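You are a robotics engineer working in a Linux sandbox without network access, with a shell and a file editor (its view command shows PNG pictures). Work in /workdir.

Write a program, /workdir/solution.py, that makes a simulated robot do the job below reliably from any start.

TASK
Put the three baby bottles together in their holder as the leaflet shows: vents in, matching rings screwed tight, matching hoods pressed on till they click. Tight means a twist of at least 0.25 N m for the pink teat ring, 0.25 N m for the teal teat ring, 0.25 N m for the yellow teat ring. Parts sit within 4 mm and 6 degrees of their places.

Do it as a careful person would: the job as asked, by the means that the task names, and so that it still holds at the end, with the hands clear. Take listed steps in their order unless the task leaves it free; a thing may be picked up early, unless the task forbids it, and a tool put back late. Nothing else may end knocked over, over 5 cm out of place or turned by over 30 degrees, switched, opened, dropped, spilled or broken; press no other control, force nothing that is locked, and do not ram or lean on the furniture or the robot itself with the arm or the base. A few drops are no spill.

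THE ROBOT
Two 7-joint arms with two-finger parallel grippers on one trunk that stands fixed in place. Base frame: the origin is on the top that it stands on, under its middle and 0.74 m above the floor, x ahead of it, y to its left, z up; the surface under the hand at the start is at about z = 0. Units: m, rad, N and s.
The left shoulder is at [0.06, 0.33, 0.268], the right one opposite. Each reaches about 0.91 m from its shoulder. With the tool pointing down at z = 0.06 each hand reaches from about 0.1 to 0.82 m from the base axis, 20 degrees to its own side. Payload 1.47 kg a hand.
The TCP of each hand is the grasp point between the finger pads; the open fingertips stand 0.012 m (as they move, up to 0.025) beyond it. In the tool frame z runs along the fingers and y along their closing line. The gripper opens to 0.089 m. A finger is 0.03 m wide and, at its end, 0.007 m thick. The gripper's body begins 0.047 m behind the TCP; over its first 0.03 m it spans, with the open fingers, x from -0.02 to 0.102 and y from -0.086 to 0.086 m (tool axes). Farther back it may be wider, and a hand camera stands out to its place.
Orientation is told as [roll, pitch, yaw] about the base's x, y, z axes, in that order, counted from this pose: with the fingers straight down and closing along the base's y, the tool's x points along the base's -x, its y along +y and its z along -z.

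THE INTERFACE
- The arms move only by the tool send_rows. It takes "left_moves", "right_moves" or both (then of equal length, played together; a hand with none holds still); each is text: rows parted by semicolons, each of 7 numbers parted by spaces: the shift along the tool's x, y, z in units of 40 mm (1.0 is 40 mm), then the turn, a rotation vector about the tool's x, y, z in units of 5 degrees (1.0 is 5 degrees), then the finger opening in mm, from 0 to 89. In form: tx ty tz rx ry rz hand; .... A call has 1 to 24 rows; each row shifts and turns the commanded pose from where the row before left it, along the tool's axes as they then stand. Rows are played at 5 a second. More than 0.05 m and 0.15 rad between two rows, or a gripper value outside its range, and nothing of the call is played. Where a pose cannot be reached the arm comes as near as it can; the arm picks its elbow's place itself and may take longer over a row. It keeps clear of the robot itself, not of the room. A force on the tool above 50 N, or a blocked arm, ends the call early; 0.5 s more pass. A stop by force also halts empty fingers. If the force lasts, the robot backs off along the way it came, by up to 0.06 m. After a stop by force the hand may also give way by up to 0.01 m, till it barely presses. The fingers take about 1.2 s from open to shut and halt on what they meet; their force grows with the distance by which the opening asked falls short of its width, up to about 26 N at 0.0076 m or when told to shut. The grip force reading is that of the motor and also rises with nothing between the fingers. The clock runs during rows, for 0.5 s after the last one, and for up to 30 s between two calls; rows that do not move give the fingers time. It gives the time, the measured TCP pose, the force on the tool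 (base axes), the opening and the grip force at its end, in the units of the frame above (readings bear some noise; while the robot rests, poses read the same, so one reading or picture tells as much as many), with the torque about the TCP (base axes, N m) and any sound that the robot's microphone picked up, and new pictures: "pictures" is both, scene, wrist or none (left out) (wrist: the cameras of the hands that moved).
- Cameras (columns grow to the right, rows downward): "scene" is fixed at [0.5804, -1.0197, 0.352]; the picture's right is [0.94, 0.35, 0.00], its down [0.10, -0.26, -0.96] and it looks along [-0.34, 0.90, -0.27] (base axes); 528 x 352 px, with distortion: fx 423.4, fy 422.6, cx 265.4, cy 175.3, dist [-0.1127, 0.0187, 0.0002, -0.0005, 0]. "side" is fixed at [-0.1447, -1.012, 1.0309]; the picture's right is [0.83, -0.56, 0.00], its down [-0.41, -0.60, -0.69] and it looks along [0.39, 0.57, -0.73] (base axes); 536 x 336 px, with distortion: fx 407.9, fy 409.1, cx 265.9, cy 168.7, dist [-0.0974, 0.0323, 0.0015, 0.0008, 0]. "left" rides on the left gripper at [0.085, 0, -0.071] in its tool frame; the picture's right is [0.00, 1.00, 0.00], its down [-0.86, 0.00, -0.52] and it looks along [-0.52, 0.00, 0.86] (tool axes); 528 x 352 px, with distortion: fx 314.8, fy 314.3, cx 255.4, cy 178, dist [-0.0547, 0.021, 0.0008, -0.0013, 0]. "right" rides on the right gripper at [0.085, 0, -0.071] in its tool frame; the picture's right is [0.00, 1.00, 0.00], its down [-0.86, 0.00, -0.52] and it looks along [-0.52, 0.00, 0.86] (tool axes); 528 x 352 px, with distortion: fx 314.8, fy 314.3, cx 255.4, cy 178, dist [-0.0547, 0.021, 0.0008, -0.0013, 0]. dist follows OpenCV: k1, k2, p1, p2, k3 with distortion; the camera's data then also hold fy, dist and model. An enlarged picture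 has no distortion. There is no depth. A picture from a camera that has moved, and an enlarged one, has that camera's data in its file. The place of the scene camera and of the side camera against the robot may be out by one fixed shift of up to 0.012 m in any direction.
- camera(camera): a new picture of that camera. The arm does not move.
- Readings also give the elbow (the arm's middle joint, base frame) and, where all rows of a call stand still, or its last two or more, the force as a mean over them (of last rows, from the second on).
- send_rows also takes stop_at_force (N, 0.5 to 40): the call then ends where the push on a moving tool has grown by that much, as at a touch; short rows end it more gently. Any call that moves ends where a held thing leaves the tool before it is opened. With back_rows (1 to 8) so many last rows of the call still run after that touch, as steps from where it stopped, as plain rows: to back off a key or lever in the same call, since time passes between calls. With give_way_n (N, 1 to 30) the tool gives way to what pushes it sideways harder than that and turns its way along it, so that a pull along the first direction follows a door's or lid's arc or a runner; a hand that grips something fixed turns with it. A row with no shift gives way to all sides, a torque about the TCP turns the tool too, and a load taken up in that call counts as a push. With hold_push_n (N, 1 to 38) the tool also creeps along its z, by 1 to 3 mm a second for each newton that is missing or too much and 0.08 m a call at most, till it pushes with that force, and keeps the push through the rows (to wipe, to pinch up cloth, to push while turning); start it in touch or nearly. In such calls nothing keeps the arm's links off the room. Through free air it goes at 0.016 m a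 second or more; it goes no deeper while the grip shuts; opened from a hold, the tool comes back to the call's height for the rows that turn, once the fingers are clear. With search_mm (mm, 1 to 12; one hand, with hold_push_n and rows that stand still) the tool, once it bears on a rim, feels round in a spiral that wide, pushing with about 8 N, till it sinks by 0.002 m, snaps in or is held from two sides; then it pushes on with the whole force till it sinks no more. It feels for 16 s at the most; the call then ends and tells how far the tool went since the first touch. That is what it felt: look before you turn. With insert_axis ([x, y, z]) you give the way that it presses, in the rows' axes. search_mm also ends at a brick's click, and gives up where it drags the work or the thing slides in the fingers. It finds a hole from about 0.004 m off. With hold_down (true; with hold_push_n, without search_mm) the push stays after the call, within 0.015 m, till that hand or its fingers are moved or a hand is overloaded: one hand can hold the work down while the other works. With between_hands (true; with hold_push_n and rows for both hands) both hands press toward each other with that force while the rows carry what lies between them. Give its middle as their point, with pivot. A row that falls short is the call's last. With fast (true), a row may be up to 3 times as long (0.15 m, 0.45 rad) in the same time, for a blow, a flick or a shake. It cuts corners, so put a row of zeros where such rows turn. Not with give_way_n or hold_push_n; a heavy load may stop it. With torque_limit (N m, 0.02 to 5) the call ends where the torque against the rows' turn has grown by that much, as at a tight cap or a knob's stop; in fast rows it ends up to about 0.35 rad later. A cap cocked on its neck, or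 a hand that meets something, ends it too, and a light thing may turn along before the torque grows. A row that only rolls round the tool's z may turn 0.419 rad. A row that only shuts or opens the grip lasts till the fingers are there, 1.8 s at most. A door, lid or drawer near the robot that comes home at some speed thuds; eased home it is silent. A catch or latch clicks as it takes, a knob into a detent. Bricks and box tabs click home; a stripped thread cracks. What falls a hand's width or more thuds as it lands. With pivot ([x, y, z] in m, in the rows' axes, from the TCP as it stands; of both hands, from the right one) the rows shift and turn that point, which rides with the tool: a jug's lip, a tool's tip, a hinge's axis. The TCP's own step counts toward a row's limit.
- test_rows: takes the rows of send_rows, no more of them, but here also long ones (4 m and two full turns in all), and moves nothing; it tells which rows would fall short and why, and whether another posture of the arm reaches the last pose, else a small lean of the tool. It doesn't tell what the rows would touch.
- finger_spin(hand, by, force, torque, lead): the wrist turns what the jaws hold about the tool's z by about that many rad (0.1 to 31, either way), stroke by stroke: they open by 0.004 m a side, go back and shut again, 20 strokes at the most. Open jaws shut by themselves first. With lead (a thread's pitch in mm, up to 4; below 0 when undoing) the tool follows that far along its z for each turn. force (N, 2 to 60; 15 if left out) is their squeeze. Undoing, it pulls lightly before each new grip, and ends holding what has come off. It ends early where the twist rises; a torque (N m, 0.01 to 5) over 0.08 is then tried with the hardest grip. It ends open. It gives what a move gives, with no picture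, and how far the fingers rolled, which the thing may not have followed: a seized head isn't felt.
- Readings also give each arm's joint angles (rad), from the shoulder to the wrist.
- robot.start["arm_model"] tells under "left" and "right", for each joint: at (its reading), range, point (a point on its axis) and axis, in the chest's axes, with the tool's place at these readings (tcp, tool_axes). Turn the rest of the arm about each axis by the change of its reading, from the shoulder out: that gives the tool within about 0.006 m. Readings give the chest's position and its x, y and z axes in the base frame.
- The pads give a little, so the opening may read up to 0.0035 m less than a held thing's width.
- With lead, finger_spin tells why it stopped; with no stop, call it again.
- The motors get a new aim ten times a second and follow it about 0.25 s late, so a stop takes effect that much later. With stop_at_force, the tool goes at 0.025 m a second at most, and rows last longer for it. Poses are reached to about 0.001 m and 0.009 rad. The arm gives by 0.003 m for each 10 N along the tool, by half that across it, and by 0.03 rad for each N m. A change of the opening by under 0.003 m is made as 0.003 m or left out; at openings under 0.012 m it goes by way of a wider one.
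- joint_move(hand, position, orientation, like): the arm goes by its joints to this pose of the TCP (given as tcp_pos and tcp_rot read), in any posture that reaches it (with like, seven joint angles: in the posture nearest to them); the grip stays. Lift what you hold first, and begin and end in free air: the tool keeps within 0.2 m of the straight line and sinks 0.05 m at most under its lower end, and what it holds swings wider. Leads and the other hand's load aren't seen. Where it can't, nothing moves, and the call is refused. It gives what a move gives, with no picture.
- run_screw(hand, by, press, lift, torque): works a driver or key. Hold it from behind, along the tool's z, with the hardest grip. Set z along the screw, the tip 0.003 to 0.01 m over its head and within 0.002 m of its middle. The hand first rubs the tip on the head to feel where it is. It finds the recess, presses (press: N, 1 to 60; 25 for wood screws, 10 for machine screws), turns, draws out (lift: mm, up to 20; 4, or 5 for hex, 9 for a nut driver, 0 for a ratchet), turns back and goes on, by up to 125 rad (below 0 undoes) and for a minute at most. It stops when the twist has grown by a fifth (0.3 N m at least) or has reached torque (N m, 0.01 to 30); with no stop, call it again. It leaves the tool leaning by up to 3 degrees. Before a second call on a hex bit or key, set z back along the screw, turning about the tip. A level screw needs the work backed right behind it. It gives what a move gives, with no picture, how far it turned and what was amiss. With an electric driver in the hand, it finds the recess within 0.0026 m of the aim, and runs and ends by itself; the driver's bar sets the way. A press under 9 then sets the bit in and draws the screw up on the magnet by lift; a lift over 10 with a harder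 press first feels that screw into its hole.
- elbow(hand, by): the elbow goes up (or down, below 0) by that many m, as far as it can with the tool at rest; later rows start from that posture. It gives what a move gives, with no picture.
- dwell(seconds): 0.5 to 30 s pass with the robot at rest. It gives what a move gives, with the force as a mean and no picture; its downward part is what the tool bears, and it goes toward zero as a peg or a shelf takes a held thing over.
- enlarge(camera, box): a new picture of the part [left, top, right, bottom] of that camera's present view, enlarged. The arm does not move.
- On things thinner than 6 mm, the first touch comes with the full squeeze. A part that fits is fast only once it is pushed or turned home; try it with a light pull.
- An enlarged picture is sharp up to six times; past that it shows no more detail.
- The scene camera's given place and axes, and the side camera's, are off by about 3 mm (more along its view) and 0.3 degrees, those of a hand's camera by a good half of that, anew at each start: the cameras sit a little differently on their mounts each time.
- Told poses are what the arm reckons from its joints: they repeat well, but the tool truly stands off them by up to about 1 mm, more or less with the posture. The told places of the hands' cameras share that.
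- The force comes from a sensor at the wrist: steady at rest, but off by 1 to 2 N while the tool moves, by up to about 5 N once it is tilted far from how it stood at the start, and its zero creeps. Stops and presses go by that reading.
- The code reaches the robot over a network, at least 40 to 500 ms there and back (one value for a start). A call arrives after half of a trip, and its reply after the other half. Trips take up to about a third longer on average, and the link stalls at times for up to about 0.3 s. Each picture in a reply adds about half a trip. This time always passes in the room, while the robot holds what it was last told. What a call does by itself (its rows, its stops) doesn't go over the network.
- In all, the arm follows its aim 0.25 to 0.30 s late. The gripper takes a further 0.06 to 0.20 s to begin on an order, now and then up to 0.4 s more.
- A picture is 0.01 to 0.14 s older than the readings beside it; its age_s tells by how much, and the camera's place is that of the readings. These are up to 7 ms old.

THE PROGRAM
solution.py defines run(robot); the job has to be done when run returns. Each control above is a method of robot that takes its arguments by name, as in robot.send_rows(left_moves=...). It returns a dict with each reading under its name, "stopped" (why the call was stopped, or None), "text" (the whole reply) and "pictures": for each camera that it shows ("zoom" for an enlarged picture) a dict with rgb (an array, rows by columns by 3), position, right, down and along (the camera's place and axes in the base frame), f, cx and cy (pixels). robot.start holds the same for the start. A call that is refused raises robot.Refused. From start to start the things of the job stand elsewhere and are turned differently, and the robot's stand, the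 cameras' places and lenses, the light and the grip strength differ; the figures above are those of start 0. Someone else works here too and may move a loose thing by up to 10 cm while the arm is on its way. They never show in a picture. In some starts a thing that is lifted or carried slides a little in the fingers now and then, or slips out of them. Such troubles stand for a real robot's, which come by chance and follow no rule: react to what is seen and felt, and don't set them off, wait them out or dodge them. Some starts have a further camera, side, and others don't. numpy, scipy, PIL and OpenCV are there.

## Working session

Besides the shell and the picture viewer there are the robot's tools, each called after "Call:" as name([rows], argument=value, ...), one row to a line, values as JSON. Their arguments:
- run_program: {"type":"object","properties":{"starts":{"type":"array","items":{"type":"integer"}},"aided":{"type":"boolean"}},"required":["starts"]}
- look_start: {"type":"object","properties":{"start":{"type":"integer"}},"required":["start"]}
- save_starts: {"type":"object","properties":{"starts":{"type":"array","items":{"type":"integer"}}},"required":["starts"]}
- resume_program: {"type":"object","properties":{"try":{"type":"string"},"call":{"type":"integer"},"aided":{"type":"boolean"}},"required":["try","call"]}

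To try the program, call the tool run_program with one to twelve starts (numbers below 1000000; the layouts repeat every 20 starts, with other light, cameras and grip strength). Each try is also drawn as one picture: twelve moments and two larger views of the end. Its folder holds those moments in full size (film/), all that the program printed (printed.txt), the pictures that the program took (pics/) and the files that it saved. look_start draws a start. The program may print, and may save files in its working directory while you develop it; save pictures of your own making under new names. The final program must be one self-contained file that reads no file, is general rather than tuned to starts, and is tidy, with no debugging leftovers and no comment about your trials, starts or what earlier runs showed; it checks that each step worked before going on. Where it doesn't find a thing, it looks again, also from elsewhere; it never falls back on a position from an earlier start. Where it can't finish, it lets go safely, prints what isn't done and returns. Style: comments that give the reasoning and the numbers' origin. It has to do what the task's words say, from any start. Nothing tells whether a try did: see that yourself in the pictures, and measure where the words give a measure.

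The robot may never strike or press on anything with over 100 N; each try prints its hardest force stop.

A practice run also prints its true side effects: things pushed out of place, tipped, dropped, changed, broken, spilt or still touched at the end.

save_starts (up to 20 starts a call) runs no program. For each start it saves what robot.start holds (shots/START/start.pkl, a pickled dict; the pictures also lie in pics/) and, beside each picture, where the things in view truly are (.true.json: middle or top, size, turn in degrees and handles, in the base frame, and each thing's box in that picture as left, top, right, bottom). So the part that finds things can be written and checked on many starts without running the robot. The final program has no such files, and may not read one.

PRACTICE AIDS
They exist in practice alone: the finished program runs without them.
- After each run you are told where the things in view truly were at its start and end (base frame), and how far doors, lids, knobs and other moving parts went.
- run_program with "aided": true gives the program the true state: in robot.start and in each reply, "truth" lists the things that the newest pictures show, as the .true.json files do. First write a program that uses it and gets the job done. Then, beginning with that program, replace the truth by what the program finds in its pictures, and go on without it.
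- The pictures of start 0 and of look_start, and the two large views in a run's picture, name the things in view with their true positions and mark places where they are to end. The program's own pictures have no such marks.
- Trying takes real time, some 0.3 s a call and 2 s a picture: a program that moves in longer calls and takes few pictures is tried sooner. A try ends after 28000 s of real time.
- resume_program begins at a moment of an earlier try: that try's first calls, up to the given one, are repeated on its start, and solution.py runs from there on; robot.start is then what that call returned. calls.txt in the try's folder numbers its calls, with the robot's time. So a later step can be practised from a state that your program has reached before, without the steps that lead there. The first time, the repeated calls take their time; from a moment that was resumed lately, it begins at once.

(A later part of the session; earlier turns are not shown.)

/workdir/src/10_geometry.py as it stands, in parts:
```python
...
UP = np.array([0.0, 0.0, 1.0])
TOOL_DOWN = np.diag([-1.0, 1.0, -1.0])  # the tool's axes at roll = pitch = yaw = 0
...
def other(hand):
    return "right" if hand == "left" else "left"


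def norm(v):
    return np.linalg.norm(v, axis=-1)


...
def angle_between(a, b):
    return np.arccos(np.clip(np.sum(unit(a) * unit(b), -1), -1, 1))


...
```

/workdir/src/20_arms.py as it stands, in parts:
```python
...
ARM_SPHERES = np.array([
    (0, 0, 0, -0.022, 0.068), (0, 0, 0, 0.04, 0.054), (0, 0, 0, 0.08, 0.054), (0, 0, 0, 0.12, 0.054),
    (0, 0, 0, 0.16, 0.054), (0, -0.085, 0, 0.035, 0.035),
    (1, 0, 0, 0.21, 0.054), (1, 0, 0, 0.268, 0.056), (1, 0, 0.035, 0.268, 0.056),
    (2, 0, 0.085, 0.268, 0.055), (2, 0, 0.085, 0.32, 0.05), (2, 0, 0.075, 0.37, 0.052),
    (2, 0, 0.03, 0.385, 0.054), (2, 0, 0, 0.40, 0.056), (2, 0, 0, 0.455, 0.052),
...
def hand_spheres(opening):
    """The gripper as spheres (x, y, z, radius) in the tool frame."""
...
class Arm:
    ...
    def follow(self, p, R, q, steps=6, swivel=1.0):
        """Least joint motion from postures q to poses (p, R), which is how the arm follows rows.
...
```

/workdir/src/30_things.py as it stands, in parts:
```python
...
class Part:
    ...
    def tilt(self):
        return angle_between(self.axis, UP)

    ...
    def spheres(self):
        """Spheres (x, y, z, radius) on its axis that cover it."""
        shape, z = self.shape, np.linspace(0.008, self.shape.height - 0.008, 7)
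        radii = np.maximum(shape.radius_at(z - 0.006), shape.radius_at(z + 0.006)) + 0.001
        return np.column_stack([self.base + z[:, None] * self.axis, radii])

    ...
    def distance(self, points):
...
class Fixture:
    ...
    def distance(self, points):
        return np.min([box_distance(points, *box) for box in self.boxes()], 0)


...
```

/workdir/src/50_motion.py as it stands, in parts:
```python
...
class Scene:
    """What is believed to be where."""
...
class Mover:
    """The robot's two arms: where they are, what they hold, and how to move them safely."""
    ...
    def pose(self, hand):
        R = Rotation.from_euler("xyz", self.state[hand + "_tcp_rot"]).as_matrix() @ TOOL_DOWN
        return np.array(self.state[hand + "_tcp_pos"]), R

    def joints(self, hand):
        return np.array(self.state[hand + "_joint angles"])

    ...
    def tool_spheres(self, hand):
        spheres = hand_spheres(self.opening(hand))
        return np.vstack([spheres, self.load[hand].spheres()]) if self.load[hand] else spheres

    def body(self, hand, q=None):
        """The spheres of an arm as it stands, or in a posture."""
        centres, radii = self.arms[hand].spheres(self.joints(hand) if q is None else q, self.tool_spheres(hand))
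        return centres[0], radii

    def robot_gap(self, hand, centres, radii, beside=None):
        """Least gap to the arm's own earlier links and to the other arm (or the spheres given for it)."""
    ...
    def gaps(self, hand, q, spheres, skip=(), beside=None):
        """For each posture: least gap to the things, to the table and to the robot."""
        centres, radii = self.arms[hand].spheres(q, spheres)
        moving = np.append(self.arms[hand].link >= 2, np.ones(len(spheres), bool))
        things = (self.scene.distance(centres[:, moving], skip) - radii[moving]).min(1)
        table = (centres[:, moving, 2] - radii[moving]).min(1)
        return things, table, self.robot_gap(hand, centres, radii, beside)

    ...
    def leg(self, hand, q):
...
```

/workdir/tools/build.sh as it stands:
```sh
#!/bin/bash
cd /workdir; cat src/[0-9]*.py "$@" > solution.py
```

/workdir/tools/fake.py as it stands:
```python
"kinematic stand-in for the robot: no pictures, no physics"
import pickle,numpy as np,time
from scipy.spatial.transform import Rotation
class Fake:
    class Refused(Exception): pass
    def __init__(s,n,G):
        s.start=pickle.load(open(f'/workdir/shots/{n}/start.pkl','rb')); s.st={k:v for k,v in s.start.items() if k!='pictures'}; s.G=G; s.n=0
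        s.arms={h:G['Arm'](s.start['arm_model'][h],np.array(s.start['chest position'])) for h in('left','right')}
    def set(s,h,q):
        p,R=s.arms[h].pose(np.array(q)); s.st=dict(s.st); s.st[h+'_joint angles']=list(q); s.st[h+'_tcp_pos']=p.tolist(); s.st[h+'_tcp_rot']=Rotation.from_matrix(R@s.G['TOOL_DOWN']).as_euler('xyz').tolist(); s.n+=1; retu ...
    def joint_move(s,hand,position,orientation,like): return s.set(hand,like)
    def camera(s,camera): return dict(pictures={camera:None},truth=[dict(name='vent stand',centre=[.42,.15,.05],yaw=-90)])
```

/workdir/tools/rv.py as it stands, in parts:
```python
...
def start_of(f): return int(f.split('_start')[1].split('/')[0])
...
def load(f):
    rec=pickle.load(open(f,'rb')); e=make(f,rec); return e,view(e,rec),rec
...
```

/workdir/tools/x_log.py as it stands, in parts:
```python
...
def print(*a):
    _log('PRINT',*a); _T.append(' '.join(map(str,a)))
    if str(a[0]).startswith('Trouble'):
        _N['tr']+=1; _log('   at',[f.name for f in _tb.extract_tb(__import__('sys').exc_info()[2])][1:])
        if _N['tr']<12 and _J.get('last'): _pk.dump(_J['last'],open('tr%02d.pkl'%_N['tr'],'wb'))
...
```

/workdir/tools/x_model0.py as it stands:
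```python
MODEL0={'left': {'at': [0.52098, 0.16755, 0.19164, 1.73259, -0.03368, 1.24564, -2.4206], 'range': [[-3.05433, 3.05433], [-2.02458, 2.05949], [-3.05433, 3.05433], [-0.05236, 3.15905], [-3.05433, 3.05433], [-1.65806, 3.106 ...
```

```bash
cd /workdir; awk '$1>=498 && $1<=517' runs/024_start4/log.txt | grep "rows\|JM" | cut -c1-150; sed -n 246,254p runs/024_start4/calls.txt | cut -c1-330
```

```text
 498.4    47 #245     rows l 1  [0.5437, 0.1617, 0.0937] F [0.7, -1.5, 1.3] Tz -0.11 op 0.0624  
 500.1    47 #246     rows l 3 {'stop_at_force': 5} [0.5225, 0.1642, 0.0372] F [0.7, -1.5, 1.1] Tz -0.11 op 0.0624  
 503.4    47 #247     rows l 1  [0.5225, 0.1642, 0.0377] F [0.6, -1.3, 2.0] Tz -0.1 op 0.04  
 505.7    47 #248     rows l 1  [0.5226, 0.1643, 0.0458] F [1.0, -1.4, 1.0] Tz -0.11 op 0.04  
 506.8    47 #249     rows l 4  [0.623, 0.1638, 0.0456] F [0.6, -1.4, 0.8] Tz -0.11 op 0.04  
 508.6    47 #250     rows l 6  [0.6222, 0.1634, 0.1815] F [0.8, -1.4, 1.0] Tz -0.1 op 0.04  
 515.7    47 #252     rows l 1  [0.1633, -0.0432, 0.2973] F [0.3, -4.9, 5.4] Tz -0.34 op 0.0403  
 516.8    47 #254     rows l 2  [0.1634, -0.0443, 0.2593] F [0.0, -4.9, 5.2] Tz -0.37 op 0.0403  
246 508.6 s send_rows
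247 510.7 s send_rows
248 515.7 s joint_move
249 516.8 s send_rows
250 517.2 s camera
251 518.7 s send_rows
252 519.1 s camera
253 520.5 s send_rows
254 525.6 s send_rows
```

```bash
cd /workdir; cat > /tmp/a.py <<'E'
import sys; sys.path.insert(0,'/workdir/tools')
from rv import *
e,v,rec=load('runs/024_start4/v032.pkl'); m=e.mover
r0=pickle.load(open('runs/024_start4/v031.pkl','rb'))
q0=np.array(r0['state']['left_joint angles']); q1=m.joints('left'); arm=m.arms['left']
p,R=arm.pose(q0); q=q0[None]
for t in np.linspace(0,1,10): q,g=arm.follow(p+(np.array([0.6222,0.1634,0.1815])-p)*t,R[None],q)
q0=q[0]; print(q0,q1)
Q=q0+(q1-q0)*np.linspace(0,1,21)[:,None]
P,RR=arm.pose(Q); h=m.load['left']
th,tb,rb=m.gaps('left',Q,m.tool_spheres('left'))
for k in range(21): print(P[k],P[k]+RR[k]@h.base,'%.3f %.3f %.3f'%(th[k],tb[k],rb[k]))
E
OMP_NUM_THREADS=1 python3 /tmp/a.py
```

```text
[-0.0463  0.9176  0.66    0.9134 -0.3848  1.7901 -2.7876] [1.133 0.578 0.068 1.216 0.197 2.372 0.265]
[0.6222 0.1634 0.1815] [0.5202 0.1742 0.1521] 0.016 0.144 0.156
[0.6024 0.1389 0.1835] [0.499  0.1421 0.1573] 0.028 0.146 0.159
[0.5816 0.116  0.1859] [0.4779 0.1116 0.1617] 0.042 0.149 0.164
[0.5601 0.0948 0.1888] [0.4568 0.083  0.1653] 0.058 0.152 0.171
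[0.538  0.0753 0.1921] [0.4358 0.0563 0.1681] 0.058 0.156 0.170
[0.5152 0.0574 0.1959] [0.415  0.0318 0.1698] 0.058 0.160 0.165
[0.492  0.041  0.2001] [0.3944 0.0097 0.1707] 0.062 0.164 0.161
[0.4685 0.0263 0.2047] [ 0.3741 -0.0101  0.1708] 0.069 0.168 0.157
[0.4447 0.013  0.2098] [ 0.3541 -0.0272  0.1703] 0.048 0.167 0.154
[0.4207 0.0012 0.2152] [ 0.3345 -0.0417  0.1692] 0.036 0.167 0.151
[ 0.3965 -0.0092  0.2211] [ 0.3153 -0.0534  0.1678] 0.032 0.166 0.148
[ 0.3724 -0.0182  0.2273] [ 0.2967 -0.0623  0.1664] 0.033 0.165 0.146
[ 0.3482 -0.0259  0.2339] [ 0.2785 -0.0684  0.1653] 0.036 0.165 0.144
[ 0.3242 -0.0322  0.2408] [ 0.261  -0.0718  0.1645] 0.032 0.165 0.143
[ 0.3003 -0.0373  0.2481] [ 0.2441 -0.0726  0.1645] 0.031 0.166 0.137
[ 0.2765 -0.0412  0.2557] [ 0.2279 -0.0708  0.1655] 0.033 0.167 0.129
[ 0.2531 -0.0438  0.2635] [ 0.2123 -0.0668  0.1677] 0.037 0.170 0.122
[ 0.2299 -0.0453  0.2717] [ 0.1975 -0.0606  0.1713] 0.044 0.174 0.116
[ 0.2071 -0.0457  0.2802] [ 0.1833 -0.0525  0.1765] 0.056 0.179 0.100
[ 0.1847 -0.045   0.2889] [ 0.1698 -0.0428  0.1833] 0.061 0.186 0.082
[ 0.1628 -0.0432  0.2979] [ 0.1568 -0.0318  0.192 ] 0.065 0.195 0.066
```

```bash
cd /workdir; grep -n " 48[5-9]\.\| 49[0-1]\.\| 35[0-4]\.\| 28[3-8]\." runs/024_start4/calls.txt; python3 -c "
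from PIL import Image; print(Image.open('runs/024_start4/film/07_489s.png').size)"; ls runs/009_start0/film; tail -3 runs/009_start0/calls.txt; python3 - <<'E'
import pickle
s=pickle.load(open('shots/0/start.pkl','rb'))
print(s['arm_model']['left']['range']); print(s.keys())
E
```

```text
127:127 285.4 s joint_move
128:128 288.9 s joint_move
159:159 350.7 s joint_move
160:160 352.3 s joint_move
161:161 353.4 s send_rows
162:162 353.8 s camera
235:235 488.8 s send_rows
(640, 400)
00_38s.png
01_45s.png
02_52s.png
03_63s.png
04_67s.png
05_69s.png
06_71s.png
07_72s.png
08_74s.png
09_77s.png
10_79s.png
11_79s.png
54 78.9 s send_rows
55 79.0 s camera
56 79.0 s enlarge
[[-3.05433, 3.05433], [-2.02458, 2.05949], [-3.05433, 3.05433], [-0.05236, 3.15905], [-3.05433, 3.05433], [-1.65806, 3.10669], [-3.05433, 3.05433]]
dict_keys(['stopped', 'text', 't', 'left_tcp_pos', 'left_tcp_rot', 'left_wrist_force', 'left_torque', 'left_opening', 'left_grasp_force', 'left_joint angles', 'left_elbow', 'right_tcp_pos', 'right_tcp_rot', 'right_wrist_force', 'right_torque', 'right_opening', 'right_grasp_force', 'right_joint angles', 'right_elbow', 'chest position', 'chest axes', 'pictures', 'arm_model'])
```

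View /workdir/runs/024_start4/film/07_489s.png

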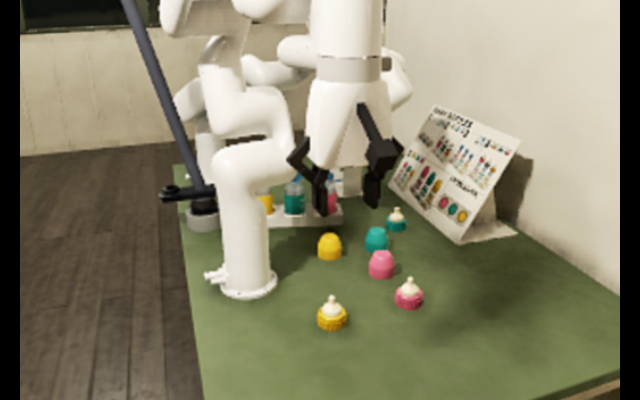

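```bash
cd /workdir; grep -h "JM.*held thing" runs/024_start*/log.txt | sed 's/stopped.*measured one//' | cut -c1-260; grep -n "^18[3-7] \|^59[5-9] " runs/024_start0/calls.txt; grep -rh "joint_move" runs/0[01]*/printed.txt | head -5 | cut -c1-400
```

```text
 272.7    23 #186     JM right off 1.50  thud [ 0.98  0.24 -0.02  1.87  0.12  1.11 -2.25] [ 0.26 -0.42  0.09  1.18 -0.04  2.11 -0.27] [ 0.85  0.06 -0.1   1.7   0.15  1.36 -1.77] other [-1.29 -0.35 -0.05  2.05 -0.02  1.44 -2.3 ]
 952.2    68 #598     JM right off 0.90  thud [-0.13  0.14 -0.02  1.96  0.09  1.3   0.29] [ 1.23 -0.44 -0.12  1.92  0.21  1.24  0.13] [ 0.33 -0.07 -0.01  1.94  0.15  1.28  0.22] other [-1.28 -0.35 -0.06  2.05 -0.02  1.44 -2.41]
183:183 274.6 s joint_move
184:184 280.3 s joint_move
185:185 280.4 s camera
186:186 284.9 s joint_move
187:187 285.0 s camera
    s.s=s.r.joint_move(hand=h,position=[float(v) for v in p],orientation=[float(v) for v in R2rpy(R)],like=[float(v) for v in q[0]])
```

```bash
cd /workdir; head -c 300 tools/x_model0.py; echo; cat > /tmp/t1.py <<'E'
np.set_printoptions(precision=3,suppress=True,linewidth=200)
def run(robot):
    if 'arm_model' not in robot.start: robot.start['arm_model']=MODEL0
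    m=Mover(robot,Scene()); h='left'
    def tr():
        T=robot.camera(camera='scene')['truth']
        print([(t['centre'],t['tilt']) for t in T if t['name']=='pink bottle'])
    q0=m.joints(h); q1=np.array([1.133,0.578,0.068,1.216,0.197,2.372,0.265]); print(q0); tr()
    N=1
    for k in range(1,N+1):
        t=m.state['t']; m.leg(h,q0+(q1-q0)*k/N); print(m.state['t']-t,m.joints(h)); tr()
    print(m.state['text'][:300])
E
tools/build.sh tools/x_model0.py /tmp/t1.py
```

```text
MODEL0={'left': {'at': [0.52098, 0.16755, 0.19164, 1.73259, -0.03368, 1.24564, -2.4206], 'range': [[-3.05433, 3.05433], [-2.02458, 2.05949], [-3.05433, 3.05433], [-0.05236, 3.15905], [-3.05433, 3.05433], [-1.65806, 3.10669], [-3.05433, 3.05433]], 'point': [[0.06, 0.33, 0.0], [0.06, 0.33, 0.0], [0.10
```

Call:
resume_program(try="024_start4", call=247, aided=true)

```text
start 4: the program ran to its end; ended at 516 s after 3 calls; force stops 0; side effects: vent is still touched; picture: runs/025_start4/film.png
truly, at the start (base frame, m): bottle holder middle [0.241, -0.053, 0.016], turned 166.0 degrees; pink bottle middle [0.128, 0.127, 0.059], turned 69.0 degrees; vent tube middle [0.47, 0.169, 0.015], turned 85.0 degrees; teal bottle middle [0.313, 0.174, 0.059], turned -22.0 degrees; vent tube middle [0.339, 0.357, 0.013], turned 27.0 degrees; yellow bottle middle [0.271, 0.088, 0.059], turned -82.0 degrees; vent tube middle [0.433, -0.084, 0.013], turned 127.0 degrees; pink teat ring middle [0.361, -0.501, 0.031], turned -38.0 degrees; pink bottle hood middle [0.356, -0.378, 0.026], turned 3.0 degrees; teal teat ring middle [0.489, -0.179, 0.031], turned 131.0 degrees; teal bottle hood middle [0.393, -0.267, 0.026], turned 37.0 degrees; yellow teat ring middle [0.189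, -0.513, 0.031], turned 14.0 degrees; yellow bottle hood middle [0.27, -0.262, 0.026], turned -44.0 degrees; vent stand middle [0.457, 0.165, 0.052], turned -91.0 degrees; leaflet middle [0.688, -0.113, 0.133], turned -90.0 degrees
truly, at the end (base frame, m): bottle holder middle [0.241, -0.053, 0.016], turned 166.0 degrees; pink bottle middle [0.324, -0.074, 0.067], turned 61.0 degrees; vent tube middle [0.157, -0.033, 0.242], turned -135.0 degrees; teal bottle middle [0.24, -0.054, 0.067], turned 42.0 degrees; vent tube middle [0.324, -0.073, 0.084], turned -74.0 degrees; yellow bottle middle [0.156, -0.033, 0.067], turned -98.0 degrees; vent tube middle [0.24, -0.054, 0.084], turned -132.0 degrees; pink teat ring middle [0.361, -0.501, 0.031], turned -38.0 degrees; pink bottle hood middle [0.356, -0.378, 0.026], turned 3.0 degrees; teal teat ring middle [0.489, -0.179, 0.031], turned 131.0 degrees; teal bottle hood middle [0.393, -0.267, 0.026], turned 37.0 degrees; yellow teat ring middle [0.189, -0.513, 0.031], turned 14.0 degrees; yellow bottle hood middle [0.27, -0.262, 0.026], turned -44.0 degrees; vent stand middle [0.457, 0.165, 0.052], turned -91.0 degrees
[-0.042  0.906  0.637  0.927 -0.367  1.777 -2.789]
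[([0.325, -0.073, 0.067], 0)]
5.399999999999977 [1.098 0.581 0.124 1.213 0.182 2.372 0.284]
[([0.324, -0.074, 0.067], 0)]
t: 515.4
left_tcp_pos: [0.1629, -0.0436, 0.2982]
left_tcp_rot: [-0.002, -1.044, 2.127]
left_wrist_force: [-0.1, -4.9, 5.4]
left_torque: [-0.28, -0.42, -0.38]
left_opening: 0.04
left_grasp_force: 25.8
left_joint angles: [1.098, 0.581, 0.124, 1.213, 0.182, 2.372, 0.284]
left_elbow: [0.1472, 0.145, 0.4
```

```bash
cd /workdir; sed -i 's/N=1/N=7/; s/print(m.state\[.text.\]\[:300\])/pass/' /tmp/t1.py; sed -i 's/(t\[.centre.\],t\[.tilt.\]) for t in T if t\[.name.\]==.pink bottle.\])/(t["centre"],t["tilt"],t["yaw"]) for t in T if t["name"] in("pink bottle","vent tube") and t["centre"][2]>.1 or t["name"]=="pink bottle"])/' /tmp/t1.py; tools/build.sh tools/x_model0.py /tmp/t1.py
```

```text
(no output)
```

Call:
resume_program(try="024_start4", call=247, aided=true)

```text
start 4: the program ran to its end; ended at 526 s after 15 calls; force stops 0; side effects: vent is still touched; picture: runs/026_start4/film.png
truly, at the start (base frame, m): bottle holder middle [0.241, -0.053, 0.016], turned 166.0 degrees; pink bottle middle [0.128, 0.127, 0.059], turned 69.0 degrees; vent tube middle [0.47, 0.169, 0.015], turned 85.0 degrees; teal bottle middle [0.313, 0.174, 0.059], turned -22.0 degrees; vent tube middle [0.339, 0.357, 0.013], turned 27.0 degrees; yellow bottle middle [0.271, 0.088, 0.059], turned -82.0 degrees; vent tube middle [0.433, -0.084, 0.013], turned 127.0 degrees; pink teat ring middle [0.361, -0.501, 0.031], turned -38.0 degrees; pink bottle hood middle [0.356, -0.378, 0.026], turned 3.0 degrees; teal teat ring middle [0.489, -0.179, 0.031], turned 131.0 degrees; teal bottle hood middle [0.393, -0.267, 0.026], turned 37.0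 degrees; yellow teat ring middle [0.189, -0.513, 0.031], turned 14.0 degrees; yellow bottle hood middle [0.27, -0.262, 0.026], turned -44.0 degrees; vent stand middle [0.457, 0.165, 0.052], turned -91.0 degrees; leaflet middle [0.688, -0.113, 0.133], turned -90.0 degrees
truly, at the end (base frame, m): bottle holder middle [0.241, -0.053, 0.016], turned 166.0 degrees; pink bottle middle [0.325, -0.073, 0.067], turned 66.0 degrees; vent tube middle [0.154, -0.032, 0.242], turned -135.0 degrees; teal bottle middle [0.24, -0.054, 0.067], turned 42.0 degrees; vent tube middle [0.325, -0.072, 0.084], turned -69.0 degrees; yellow bottle middle [0.156, -0.033, 0.067], turned -98.0 degrees; vent tube middle [0.24, -0.054, 0.084], turned -132.0 degrees; pink teat ring middle [0.361, -0.501, 0.031], turned -38.0 degrees; pink bottle hood middle [0.356, -0.378, 0.026], turned 3.0 degrees; teal teat ring middle [0.489, -0.179, 0.031], turned 131.0 degrees; teal bottle hood middle [0.393, -0.267, 0.026], turned 37.0 degrees; yellow teat ring middle [0.189, -0.513, 0.031], turned 14.0 degrees; yellow bottle hood middle [0.27, -0.262, 0.026], turned -44.0 degrees; vent stand middle [0.457, 0.165, 0.052], turned -91.0 degrees
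[-0.042  0.906  0.637  0.927 -0.367  1.777 -2.789]
[([0.325, -0.073, 0.067], 0, 66.0), ([0.57, 0.17, 0.159], 83, 85.0)]
2.2000000000000455 [ 0.108  0.86   0.59   0.977 -0.305  1.859 -2.34 ]
[([0.325, -0.073, 0.067], 0, 66.0), ([0.509, 0.095, 0.169], 86, 100.0)]
2.099999999999909 [ 0.288  0.81   0.487  1.016 -0.215  1.943 -1.911]
[([0.325, -0.073, 0.067], 0, 66.0), ([0.447, 0.034, 0.178], 83, 117.0)]
2.2000000000000455 [ 0.457  0.763  0.398  1.056 -0.124  2.028 -1.48 ]
[([0.325, -0.073, 0.067], 0, 66.0), ([0.383, -0.01, 0.185], 74, 142.0)]
2.1000000000000227 [ 0.609  0.726  0.353  1.087 -0.066  2.122 -1.03 ]
[([0.325, -0.073, 0.067], 0, 66.0), ([0.321, -0.038, 0.194], 59, 176.0)]
2.1000000000000227 [ 0.784  0.674  0.255  1.133  0.026  2.203 -0.602]
[([0.325, -0.073, 0.067], 0, 66.0), ([0.262, -0.05, 0.203], 42, -158.0)]
2.099999999999909 [ 0.927  0.63   0.209  1.173  0.101  2.288 -0.143]
[([0.325, -0.073, 0.067], 0, 66.0), ([0.206, -0.047, 0.219], 22, -143.0)]
2.2000000000000455 [1.105 0.578 0.108 1.218 0.188 2.368 0.278]
[([0.325, -0.073, 0.067], 0, 66.0), ([0.154, -0.032, 0.242], 2, -135.0)]
```

```bash
cd /workdir; tools/build.sh; cat > /tmp/a.py <<'E'
import sys,re,glob; sys.path.insert(0,'/workdir/tools')
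from rv import *
np.set_printoptions(precision=2,suppress=True,linewidth=200)
seen=set()
for f in sorted(glob.glob('runs/024_start*/log.txt')):
    s=start_of(f); m=Mover(Fake(s%20,vars(S)),Scene()); n=0
    for l in open(f):
        if 'REFUSED' in l or ('JM' in l and 'held' not in l):
            h='left' if ' left ' in l else 'right'; A=[np.array(x.split(),float) for x in re.findall(r'\[([^\]]*)\]',l)]
            key=tuple(A[1].round(1))
            if key in seen or n>3: continue
            seen.add(key); n+=1
            Q=A[0]+(A[1]-A[0])*np.linspace(0,1,21)[:,None]; P,R=m.arms[h].pose(Q)
            ch=P[0]+(P[-1]-P[0])*np.linspace(0,1,21)[:,None]; tilt=angle_between(R[:,:,2],-UP)
            c,r=m.arms[h].spheres(Q,hand_spheres(.05)); mv=np.append(m.arms[h].link>=2,np.ones(len(r)-len(ARM_SPHERES),bool))
            mast=(m.scene.mast.distance(c[:,mv])-r[mv]).min(); own=m.robot_gap(h,c,r,m.body(other(h),A[-1])).min()
            print(s,'REF' if 'REFUSED' in l else 'DEV',h[0],P[0],P[-1],'bow %.2f sink %.2f tilt %.1f %.1f %.1f q6 %.1f %.1f mast %.3f robot %.3f'%(norm(P-ch).max(),min(P[0,2],P[-1,2])-P[:,2].min(),tilt[0],tilt.max(),tilt[-1],A[0][5],A[1][5],mast,own),'q2 %.1f'%A[1][1],'rpy',Rotation.from_matrix(R[-1]@TOOL_DOWN).as_euler('xyz'))
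E
OMP_NUM_THREADS=1 python3 /tmp/a.py
```

```text
0 REF l [ 0.52 -0.12  0.25] [ 0.31 -0.07  0.29] bow 0.05 sink 0.00 tilt 0.7 1.3 1.3 q6 0.3 -1.0 mast 0.184 robot 0.127 q2 0.0 rpy [-0.01  1.25  1.6 ]
0 REF l [ 0.21 -0.02  0.61] [ 0.32 -0.16  0.3 ] bow 0.03 sink 0.00 tilt 0.6 1.1 1.1 q6 1.9 1.9 mast 0.106 robot 0.139 q2 0.6 rpy [ 0.01 -1.05 -2.84]
0 REF l [0.34 0.1  0.18] [ 0.33 -0.24  0.29] bow 0.02 sink 0.00 tilt 0.1 1.2 1.2 q6 1.1 1.7 mast 0.180 robot 0.117 q2 0.7 rpy [-0.02 -1.25 -2.54]
0 DEV r [ 0.29 -0.38  0.6 ] [ 0.03 -0.4   0.7 ] bow 0.09 sink 0.00 tilt 0.6 1.2 1.2 q6 1.7 2.0 mast 0.088 robot 0.156 q2 -1.3 rpy [ 1.09  0.55 -1.49]
1 REF l [0.39 0.24 0.23] [ 0.46 -0.18  0.44] bow 0.13 sink 0.00 tilt 0.6 1.3 1.2 q6 -0.7 0.7 mast 0.160 robot 0.142 q2 0.1 rpy [ 1.23  0.07 -3.12]
1 REF l [0.52 0.19 0.25] [0.44 0.25 0.42] bow 0.10 sink 0.00 tilt 0.6 1.5 1.5 q6 0.7 -1.4 mast 0.181 robot 0.088 q2 -0.2 rpy [-1.5   0.57  0.72]
1 REF l [0.44 0.07 0.88] [0.6  0.08 0.25] bow 0.15 sink 0.00 tilt 2.6 2.6 0.4 q6 -1.0 0.6 mast 0.165 robot 0.128 q2 0.2 rpy [-0.4  -0.17  0.63]
1 REF l [0.44 0.07 0.88] [ 0.3  -0.19  0.7 ] bow 0.05 sink 0.00 tilt 2.6 2.6 1.6 q6 -1.0 -0.1 mast 0.039 robot 0.128 q2 -0.5 rpy [ 1.79 -1.31 -2.62]
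10 REF r [ 0.44 -0.05  0.18] [ 0.27 -0.49  0.52] bow 0.03 sink 0.00 tilt 0.3 1.6 1.6 q6 1.0 1.8 mast 0.185 robot 0.106 q2 -1.6 rpy [ 1.55 -0.62 -2.54]
10 DEV r [ 0.39 -0.41  0.48] [ 0.22 -0.14  0.61] bow 0.06 sink 0.00 tilt 0.5 1.0 1.0 q6 1.3 1.1 mast 0.076 robot 0.074 q2 -1.1 rpy [ 0.65  0.87 -1.75]
10 DEV r [0.17 0.02 0.38] [ 0.12 -0.06  0.51] bow 0.01 sink 0.00 tilt 0.6 1.0 1.0 q6 1.3 1.1 mast 0.054 robot 0.036 q2 -1.2 rpy [ 0.95  0.38 -1.06]
12 DEV l [ 0.31 -0.09  0.19] [0.27 0.14 0.73] bow 0.09 sink 0.00 tilt 0.0 1.6 1.6 q6 1.0 0.8 mast 0.141 robot 0.146 q2 -1.0 rpy [ 1.56  0.7  -2.83]
12 REF l [0.45 0.28 0.76] [ 0.34 -0.11  0.65] bow 0.08 sink 0.00 tilt 1.8 1.9 1.4 q6 -0.7 0.2 mast 0.111 robot 0.162 q2 -0.5 rpy [ 1.39  0.67 -2.93]
12 REF l [0.45 0.28 0.76] [0.42 0.07 0.78] bow 0.02 sink 0.00 tilt 1.8 1.9 1.9 q6 -0.7 -0.2 mast 0.112 robot 0.162 q2 -0.6 rpy [ 1.86  0.15 -2.32]
12 REF l [0.45 0.28 0.76] [ 0.34 -0.11  0.65] bow 0.08 sink 0.00 tilt 1.8 1.9 1.4 q6 -0.7 0.2 mast 0.111 robot 0.162 q2 -0.5 rpy [ 1.41  0.54 -2.89]
13 REF l [ 0.37 -0.05  0.36] [0.16 0.25 0.18] bow 0.09 sink 0.00 tilt 1.1 1.1 0.0 q6 -0.1 -1.2 mast 0.182 robot 0.032 q2 -0.8 rpy [-0.   -0.   -1.54]
13 REF l [0.16 0.25 0.25] [ 0.37 -0.11  0.48] bow 0.10 sink 0.00 tilt 0.0 1.3 1.3 q6 -1.4 -0.1 mast 0.155 robot 0.044 q2 -0.4 rpy [ 1.13  0.87 -3.01]
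13 REF l [0.36 0.08 0.35] [ 0.39 -0.06  0.46] bow 0.02 sink 0.00 tilt 0.9 1.3 1.3 q6 -0.7 -0.2 mast 0.162 robot 0.159 q2 -0.4 rpy [ 1.14  0.81 -2.85]
13 REF l [0.36 0.08 0.35] [ 0.33 -0.19  0.46] bow 0.07 sink 0.00 tilt 0.9 1.3 1.2 q6 -0.7 0.2 mast 0.140 robot 0.154 q2 -0.2 rpy [0.8  0.97 2.67]
15 REF l [0.14 0.22 0.25] [0.37 0.01 0.59] bow 0.10 sink 0.00 tilt 0.0 1.6 1.6 q6 -1.4 -0.1 mast 0.156 robot 0.044 q2 -0.8 rpy [ 1.57 -0.26 -2.64]
15 REF l [0.28 0.03 0.33] [ 0.22 -0.13  0.44] bow 0.03 sink 0.00 tilt 0.9 1.3 1.3 q6 -0.7 -0.0 mast 0.151 robot 0.107 q2 -0.6 rpy [ 1.26 -0.11 -2.99]
15 REF l [ 0.28 -0.04  0.34] [ 0.22 -0.06  0.28] bow 0.01 sink 0.00 tilt 1.1 1.1 1.0 q6 -0.2 0.2 mast 0.174 robot 0.099 q2 -0.7 rpy [ 0.98 -0.07 -3.06]
15 DEV l [0.4  0.11 0.42] [0.32 0.43 0.56] bow 0.05 sink 0.00 tilt 0.4 0.8 0.8 q6 1.2 1.4 mast 0.127 robot 0.203 q2 -0.9 rpy [ 0.72  0.24 -1.08]
19 REF l [ 0.51 -0.1   0.39] [ 0.6  -0.    0.68] bow 0.05 sink 0.00 tilt 1.1 1.5 1.5 q6 -0.3 0.5 mast 0.149 robot 0.190 q2 -0.0 rpy [-1.38  0.88  1.53]
19 REF l [ 0.22 -0.33  0.74] [ 0.42 -0.31  0.7 ] bow 0.02 sink 0.00 tilt 1.8 1.8 1.6 q6 -0.2 0.4 mast 0.062 robot 0.096 q2 0.4 rpy [-1.67  1.05  0.78]
19 REF l [ 0.22 -0.33  0.74] [ 0.42 -0.31  0.7 ] bow 0.02 sink 0.00 tilt 1.8 1.8 1.6 q6 -0.2 0.4 mast 0.062 robot 0.096 q2 0.4 rpy [-1.65  1.05  0.79]
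2 REF l [0.16 0.24 0.18] [ 0.36 -0.14  0.31] bow 0.04 sink 0.00 tilt 0.3 1.1 1.1 q6 -1.3 0.1 mast 0.108 robot 0.034 q2 -0.1 rpy [ 1.06 -0.22 -2.66]
2 REF l [0.39 0.26 0.18] [ 0.58 -0.04  0.33] bow 0.05 sink 0.00 tilt 0.5 1.1 1.1 q6 -0.6 0.2 mast 0.195 robot 0.152 q2 0.1 rpy [ 1.1  -0.05 -2.46]
2 REF l [0.39 0.26 0.18] [0.53 0.12 0.26] bow 0.01 sink 0.00 tilt 0.5 0.9 0.9 q6 -0.6 -0.2 mast 0.196 robot 0.152 q2 -0.1 rpy [ 0.79  0.47 -2.42]
2 REF l [0.39 0.26 0.18] [ 0.6  -0.09  0.36] bow 0.07 sink 0.00 tilt 0.5 1.2 1.2 q6 -0.6 0.4 mast 0.193 robot 0.152 q2 0.2 rpy [ 1.19 -0.02 -2.61]
3 REF l [0.32 0.32 0.2 ] [0.62 0.33 0.36] bow 0.12 sink 0.00 tilt 0.7 1.1 0.8 q6 -0.6 0.7 mast 0.167 robot 0.066 q2 -0.1 rpy [ 0.04  0.81 -2.55]
3 REF l [0.32 0.32 0.2 ] [0.55 0.34 0.37] bow 0.02 sink 0.00 tilt 0.7 1.1 1.1 q6 -0.6 0.0 mast 0.167 robot 0.066 q2 -0.5 rpy [-0.55  1.05  2.72]
4 DEV r [ 0.38 -0.12  0.26] [-0.01 -0.1   0.46] bow 0.07 sink 0.00 tilt 0.0 0.5 0.5 q6 1.2 1.7 mast 0.027 robot 0.171 q2 -1.4 rpy [-0.54  0.05  2.57]
4 DEV l [ 0.16 -0.04  0.19] [0.11 0.01 0.48] bow 0.04 sink 0.00 tilt 0.0 1.3 1.3 q6 1.0 0.5 mast 0.054 robot 0.096 q2 -1.3 rpy [-1.3  -0.15  0.5 ]
4 REF l [0.22 0.13 0.18] [0.32 0.02 0.38] bow 0.09 sink 0.00 tilt 0.5 1.3 1.3 q6 1.1 -0.8 mast 0.079 robot 0.104 q2 -0.5 rpy [-1.03  1.04  0.91]
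4 REF l [ 0.27 -0.05  0.33] [ 0.24 -0.04  0.24] bow 0.03 sink 0.00 tilt 1.1 1.1 1.1 q6 -0.1 -1.0 mast 0.164 robot 0.116 q2 0.0 rpy [-0.    1.05  1.35]
5 DEV r [ 0.25 -0.21  0.19] [ 0.17 -0.01  0.47] bow 0.10 sink 0.00 tilt 0.3 1.5 1.5 q6 1.3 -0.1 mast 0.164 robot 0.076 q2 -1.3 rpy [-1.47  0.76  2.77]
5 REF r [0.2  0.11 0.17] [0.47 0.09 0.31] bow 0.09 sink 0.00 tilt 0.7 1.1 1.0 q6 -0.3 0.8 mast 0.109 robot 0.093 q2 0.1 rpy [ 0.78  0.65 -2.1 ]
5 REF r [0.2  0.11 0.17] [0.37 0.18 0.28] bow 0.02 sink 0.00 tilt 0.7 1.0 1.0 q6 -0.3 0.3 mast 0.109 robot 0.093 q2 0.0 rpy [ 0.6   0.91 -1.74]
5 DEV r [ 0.14 -0.7   0.35] [ 0.29 -0.36  0.58] bow 0.09 sink 0.00 tilt 0.0 1.4 1.4 q6 1.4 0.9 mast 0.156 robot 0.126 q2 -1.7 rpy [ 1.1   1.17 -1.72]
9 REF l [0.18 0.28 0.25] [ 0.42 -0.08  0.5 ] bow 0.10 sink 0.00 tilt 0.0 1.3 1.3 q6 -1.4 -0.1 mast 0.162 robot 0.040 q2 -0.4 rpy [ 1.32  0.08 -2.58]
9 REF l [0.4  0.13 0.36] [ 0.43 -0.03  0.48] bow 0.02 sink 0.00 tilt 0.9 1.3 1.3 q6 -0.7 -0.2 mast 0.169 robot 0.157 q2 -0.4 rpy [ 1.3  -0.07 -2.39]
9 REF l [0.4  0.13 0.36] [ 0.37 -0.17  0.48] bow 0.08 sink 0.00 tilt 0.9 1.3 1.2 q6 -0.7 0.2 mast 0.143 robot 0.157 q2 -0.2 rpy [ 1.14  0.47 -3.06]
9 REF l [0.4  0.13 0.36] [ 0.37 -0.17  0.48] bow 0.08 sink 0.00 tilt 0.9 1.3 1.2 q6 -0.7 0.2 mast 0.143 robot 0.157 q2 -0.2 rpy [ 1.18  0.23 -2.95]
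```

```bash
cd /workdir; cat > /tmp/t1.py <<'E'
np.set_printoptions(precision=2,suppress=True,linewidth=200)
def run(robot):
    if 'arm_model' not in robot.start: robot.start['arm_model']=MODEL0
    m=Mover(robot,Scene()); h='left'
    def go(q,tag=''):
        t=m.state['t']; q0=m.joints(h); ok=m.leg(h,np.array(q,float)); print(tag,ok,'%.1f'%(m.state['t']-t),np.array(q)-q0,'off',m.joints(h)-q)
    b=np.array([0.,0.2,0,1.6,0,1.4,-2.7]); go(b)
    E=np.eye(7)
    go(b+E[6]*1); go(b+E[6]*3); go(b); go(b+E[0]*1); go(b); go(b+E[5]*1); go(b); go(b+E[4]*1); go(b); go(b+E[2]*.8); go(b)
    up=-0.35*E[1]
    A=np.array([-0.042,0.906,0.637,0.927,-0.367,1.777,-2.789]); B=np.array([1.133,0.578,0.068,1.216,0.197,2.372,0.265])
    go(A+up); go(B+up,'AB'); go(A+up,'BA')
    go(b)
    for q6 in (0.6,0.3,0.1,-0.1,-0.3,-0.6,0.6,-0.6): go([0,0.2,0,1.6,0,q6,-2.7],'q6=%.1f'%q6)
    for q6 in (0.6,0.3,0.1,-0.1,-0.3,-0.6,0.6,-0.6): go([0,0.2,0,1.6,1.4,q6,-2.7],'q5=1.4 q6=%.1f'%q6)
    go(b)
    for q2 in (-0.6,-0.9,-1.2,-1.5): go([0,q2,0,2.2,0,1.2,0],'q2=%.1f'%q2)
    print(m.state['text'][-300:])
E
tools/build.sh tools/x_model0.py /tmp/t1.py
```

```text
(no output)
```

Call:
resume_program(try="024_start4", call=247)

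```text
start 4: the program crashed; ended at 520 s after 3 calls; force stops 0; side effects: none; picture: runs/027_start4/film.png
truly, at the start (base frame, m): bottle holder middle [0.241, -0.053, 0.016], turned 166.0 degrees; pink bottle middle [0.128, 0.127, 0.059], turned 69.0 degrees; vent tube middle [0.47, 0.169, 0.015], turned 85.0 degrees; teal bottle middle [0.313, 0.174, 0.059], turned -22.0 degrees; vent tube middle [0.339, 0.357, 0.013], turned 27.0 degrees; yellow bottle middle [0.271, 0.088, 0.059], turned -82.0 degrees; vent tube middle [0.433, -0.084, 0.013], turned 127.0 degrees; pink teat ring middle [0.361, -0.501, 0.031], turned -38.0 degrees; pink bottle hood middle [0.356, -0.378, 0.026], turned 3.0 degrees; teal teat ring middle [0.489, -0.179, 0.031], turned 131.0 degrees; teal bottle hood middle [0.393, -0.267, 0.026], turned 37.0 degrees; yellow teat ring middle [0.189, -0.513, 0.031], turned 14.0 degrees; yellow bottle hood middle [0.27, -0.262, 0.026], turned -44.0 degrees; vent stand middle [0.457, 0.165, 0.052], turned -91.0 degrees; leaflet middle [0.688, -0.113, 0.133], turned -90.0 degrees
truly, at the end (base frame, m): bottle holder middle [0.241, -0.053, 0.016], turned 166.0 degrees; pink bottle middle [0.325, -0.073, 0.067], turned 66.0 degrees; vent tube middle [0.713, 0.393, 0.013], turned 108.0 degrees; teal bottle middle [0.24, -0.054, 0.067], turned 42.0 degrees; vent tube middle [0.325, -0.072, 0.084], turned -69.0 degrees; yellow bottle middle [0.156, -0.033, 0.067], turned -98.0 degrees; vent tube middle [0.24, -0.054, 0.084], turned -132.0 degrees; pink teat ring middle [0.361, -0.501, 0.031], turned -38.0 degrees; pink bottle hood middle [0.356, -0.378, 0.026], turned 3.0 degrees; teal teat ring middle [0.489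, -0.179, 0.031], turned 131.0 degrees; teal bottle hood middle [0.393, -0.267, 0.026], turned 37.0 degrees; yellow teat ring middle [0.189, -0.513, 0.031], turned 14.0 degrees; yellow bottle hood middle [0.27, -0.262, 0.026], turned -44.0 degrees; vent stand middle [0.457, 0.165, 0.052], turned -91.0 degrees
 True 2.7 [ 0.04 -0.71 -0.64  0.67  0.37 -0.38  0.09] off [-0.01  0.    0.01  0.    0.    0.    0.  ]
 True 3.1 [ 0.01 -0.   -0.01  0.    0.    0.    1.  ] off [ 0.05 -0.   -0.06  0.    0.01 -0.   -0.01]
Traceback (most recent call last):
  File "solution.py", line 1994, in run
    go(b+E[6]*1); go(b+E[6]*3); go(b); go(b+E[0]*1); go(b); go(b+E[5]*1); go(b); go(b+E[4]*1); go(b); go(b+E[2]*.8); go(b)
                  ~~^^^^^^^^^^
  File "solution.py", line 1991, in go
    t=m.state['t']; q0=m.joints(h); ok=m.leg(h,np.array(q,float)); print(tag,ok,'%.1f'%(m.state['t']-t),np.array(q)-q0,'off',m.joints(h)-q)
                                       ~~~~~^^^^^^^^^^^^^^^^^^^^^
  File "solution.py", line 1084, in leg
    raise Trouble(f"the {hand} arm was stopped: {self.state['stopped']}")
<run_path>.Trouble: the left arm was stopped: stopped (left hand): the held thing left the tool; the commanded pose is now the measured one
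```

Call:
run_program(starts=[4])

```text
start 4: the program ran to its end; ended at 99 s after 37 calls; force stops 0; side effects: none; picture: runs/028_start4/film.png
truly, at the start (base frame, m): bottle holder middle [0.241, -0.053, 0.016], turned 166.0 degrees; pink bottle middle [0.128, 0.127, 0.059], turned 69.0 degrees; vent tube middle [0.47, 0.169, 0.015], turned 85.0 degrees; teal bottle middle [0.313, 0.174, 0.059], turned -22.0 degrees; vent tube middle [0.339, 0.357, 0.013], turned 27.0 degrees; yellow bottle middle [0.271, 0.088, 0.059], turned -82.0 degrees; vent tube middle [0.433, -0.084, 0.013], turned 127.0 degrees; pink teat ring middle [0.361, -0.501, 0.031], turned -38.0 degrees; pink bottle hood middle [0.356, -0.378, 0.026], turned 3.0 degrees; teal teat ring middle [0.489, -0.179, 0.031], turned 131.0 degrees; teal bottle hood middle [0.393, -0.267, 0.026], turned 37.0 degrees; yellow teat ring middle [0.189, -0.513, 0.031], turned 14.0 degrees; yellow bottle hood middle [0.27, -0.262, 0.026], turned -44.0 degrees; vent stand middle [0.457, 0.165, 0.052], turned -91.0 degrees; leaflet middle [0.688, -0.113, 0.133], turned -90.0 degrees
truly, at the end (base frame, m): bottle holder middle [0.241, -0.053, 0.016], turned 166.0 degrees; pink bottle middle [0.128, 0.127, 0.059], turned 69.0 degrees; vent tube middle [0.47, 0.169, 0.015], turned 85.0 degrees; teal bottle middle [0.313, 0.174, 0.059], turned -22.0 degrees; vent tube middle [0.339, 0.357, 0.013], turned 27.0 degrees; yellow bottle middle [0.271, 0.088, 0.059], turned -82.0 degrees; vent tube middle [0.433, -0.084, 0.013], turned 127.0 degrees; pink teat ring middle [0.361, -0.501, 0.031], turned -38.0 degrees; pink bottle hood middle [0.356, -0.378, 0.026], turned 3.0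 degrees; teal teat ring middle [0.489, -0.179, 0.031], turned 131.0 degrees; teal bottle hood middle [0.393, -0.267, 0.026], turned 37.0 degrees; yellow teat ring middle [0.189, -0.513, 0.031], turned 14.0 degrees; yellow bottle hood middle [0.27, -0.262, 0.026], turned -44.0 degrees; leaflet middle [0.688, -0.113, 0.133], turned -90.0 degrees
.01 -0.    0.  ]
q6=0.3 True 1.4 [ 0.02  0.   -0.02 -0.    0.01 -0.3  -0.  ] off [-0.02 -0.    0.03  0.   -0.01  0.    0.  ]
q6=0.1 True 1.4 [ 0.02  0.   -0.03  0.    0.01 -0.2  -0.  ] off [-0.03 -0.    0.03 -0.   -0.01  0.    0.01]
q6=-0.1 True 1.3 [ 0.03  0.   -0.03  0.    0.01 -0.21 -0.01] off [-0.05 -0.    0.05  0.   -0.04  0.    0.03]
q6=-0.3 True 1.3 [ 0.05  0.   -0.05 -0.    0.04 -0.2  -0.03] off [-0.    0.   -0.01  0.   -0.05  0.    0.05]
q6=-0.6 True 1.5 [ 0.   -0.    0.01  0.    0.05 -0.3  -0.05] off [ 0.04 -0.   -0.05  0.   -0.02  0.    0.03]
q6=0.6 True 2.4 [-0.04  0.    0.05  0.    0.02  1.2  -0.03] off [-0.02 -0.    0.02  0.01 -0.01 -0.01  0.01]
q6=-0.6 True 2.5 [ 0.02  0.   -0.02 -0.01  0.01 -1.19 -0.01] off [ 0. -0. -0.  0.  0. -0.  0.]
q5=1.4 q6=0.6 True 2.7 [-0.   0.   0.   0.   1.4  1.2 -0. ] off [-0.05 -0.    0.06  0.   -0.01 -0.01  0.01]
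q5=1.4 q6=0.3 True 1.4 [ 0.05  0.   -0.06  0.    0.01 -0.29 -0.01] off [-0.03  0.    0.03  0.   -0.01  0.    0.  ]
q5=1.4 q6=0.1 True 1.4 [ 0.03 -0.   -0.03  0.    0.01 -0.2  -0.  ] off [-0.02 -0.    0.02  0.   -0.01  0.    0.01]
q5=1.4 q6=-0.1 True 1.3 [ 0.02  0.   -0.02 -0.    0.01 -0.2  -0.01] off [-0.   -0.    0.    0.01 -0.02  0.    0.02]
q5=1.4 q6=-0.3 True 1.5 [ 0.    0.   -0.   -0.01  0.02 -0.2  -0.02] off [ 0.01 -0.   -0.01  0.    0.02  0.01 -0.01]
q5=1.4 q6=-0.6 True 1.4 [-0.01  0.    0.01  0.   -0.02 -0.31  0.01] off [ 0.03 -0.01 -0.04  0.01 -0.01  0.01  0.02]
q5=1.4 q6=0.6 True 2.4 [-0.03  0.01  0.04 -0.01  0.01  1.19 -0.02] off [-0.08 -0.    0.09  0.   -0.02 -0.02  0.01]
q5=1.4 q6=-0.6 True 2.5 [ 0.08  0.   -0.09  0.    0.02 -1.19 -0.01] off [ 0.01 -0.   -0.01 -0.    0.01  0.01 -0.01]
 True 3.4 [-0.01  0.    0.01  0.   -1.41  1.99  0.01] off [ 0.08  0.   -0.09 -0.    0.02  0.   -0.01]
q2=-0.6 True 4.1 [-0.08 -0.8   0.09  0.6  -0.02 -0.2   2.71] off [-0.   -0.    0.    0.    0.   -0.   -0.01]
q2=-0.9 True 2.2 [ 0.   -0.3  -0.   -0.    0.    0.    0.01] off [-0. -0.  0. -0.  0.  0. -0.]
q2=-1.2 False 4.6 [ 0.  -0.3  0.   0.  -0.  -0.   0. ] off [-0.73  0.49  0.05 -0.55 -2.56 -2.6   2.61]
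q2=-1.5 False 7.8 [ 0.73 -0.79 -0.05  0.55  2.56  2.6  -2.61] off [ 0.7   0.57  0.22 -0.53  2.45 -2.66 -2.5 ]
.1, -0.1]
right_torque: [-0.01, 0.01, 0.01]
right_opening: 0.0889
right_grasp_force: 0.1
right_joint angles: [-1.019, -0.515, 0.735, 2.152, 0.342, 1.396, 2.728]
right_elbow: [0.0318, -0.218, 0.542]
chest position: [-0.0001, 0.0, 0.2682]
chest axes: [[1.0, 0.0, 0.0], [0.0, 1.0, 0.0], [0.0, 0.0, 1.0]]
```

```bash
cd /workdir; head -17 runs/028_start4/printed.txt
```

```text
 True 2.5 [-0.7   0.42  0.03 -0.33  0.01 -0.03 -0.23] off [ 0.01  0.   -0.   -0.01  0.    0.01 -0.  ]
 True 3.1 [-0.01 -0.    0.    0.01 -0.   -0.01  1.  ] off [ 0.06  0.   -0.07 -0.    0.01  0.   -0.  ]
 True 3.4 [-0.06 -0.    0.07  0.   -0.01 -0.    2.  ] off [ 0.02  0.   -0.02 -0.    0.    0.   -0.  ]
 True 4.4 [-0.02 -0.    0.02  0.   -0.    0.   -3.  ] off [-0.02 -0.    0.02  0.   -0.   -0.    0.  ]
 True 2.2 [ 1.02  0.   -0.02 -0.    0.    0.   -0.  ] off [-0.05 -0.    0.05 -0.   -0.01  0.    0.01]
 True 3.0 [-0.95  0.   -0.05  0.    0.01 -0.   -0.01] off [ 0.01  0.   -0.01 -0.01  0.    0.01  0.  ]
 True 3.1 [-0.01 -0.    0.01  0.01  0.    0.99 -0.  ] off [-0.01 -0.    0.01  0.    0.    0.    0.  ]
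 True 2.3 [ 0.01  0.   -0.01 -0.    0.   -1.   -0.  ] off [-0.02  0.01  0.02 -0.01 -0.01  0.01  0.  ]
 True 2.3 [ 0.02 -0.01 -0.02  0.01  1.   -0.01 -0.  ] off [-0.04 -0.    0.04  0.   -0.01 -0.01  0.01]
 True 2.2 [ 0.04  0.   -0.04 -0.   -0.99  0.01 -0.01] off [ 0.04  0.   -0.05 -0.    0.01  0.   -0.  ]
 True 2.1 [-0.04 -0.    0.85  0.   -0.01 -0.    0.  ] off [ 0.03 -0.   -0.02 -0.    0.    0.    0.  ]
 True 2.8 [-0.03  0.   -0.78  0.   -0.   -0.   -0.  ] off [ 0.01 -0.   -0.    0.    0.   -0.    0.  ]
 True 2.7 [-0.05  0.36  0.64 -0.67 -0.37  0.38 -0.09] off [ 0.   -0.01 -0.01  0.01  0.01 -0.    0.  ]
AB True 4.5 [ 1.17 -0.32 -0.56  0.28  0.56  0.6   3.05] off [-0.03 -0.    0.04  0.01 -0.01 -0.    0.01]
BA True 4.5 [-1.14  0.33  0.53 -0.29 -0.56 -0.59 -3.06] off [ 0.01 -0.01 -0.03  0.    0.02 -0.   -0.01]
 True 2.7 [ 0.03 -0.35 -0.61  0.67  0.35 -0.37  0.1 ] off [-0.01 -0.    0.01  0.    0.   -0.    0.  ]
q6=0.6 True 2.8 [ 0.01  0.   -0.01 -0.    0.   -0.8  -0.  ] off [-0.02 -0.    0.02  0.   -0.01 -0.    0.  ]
```

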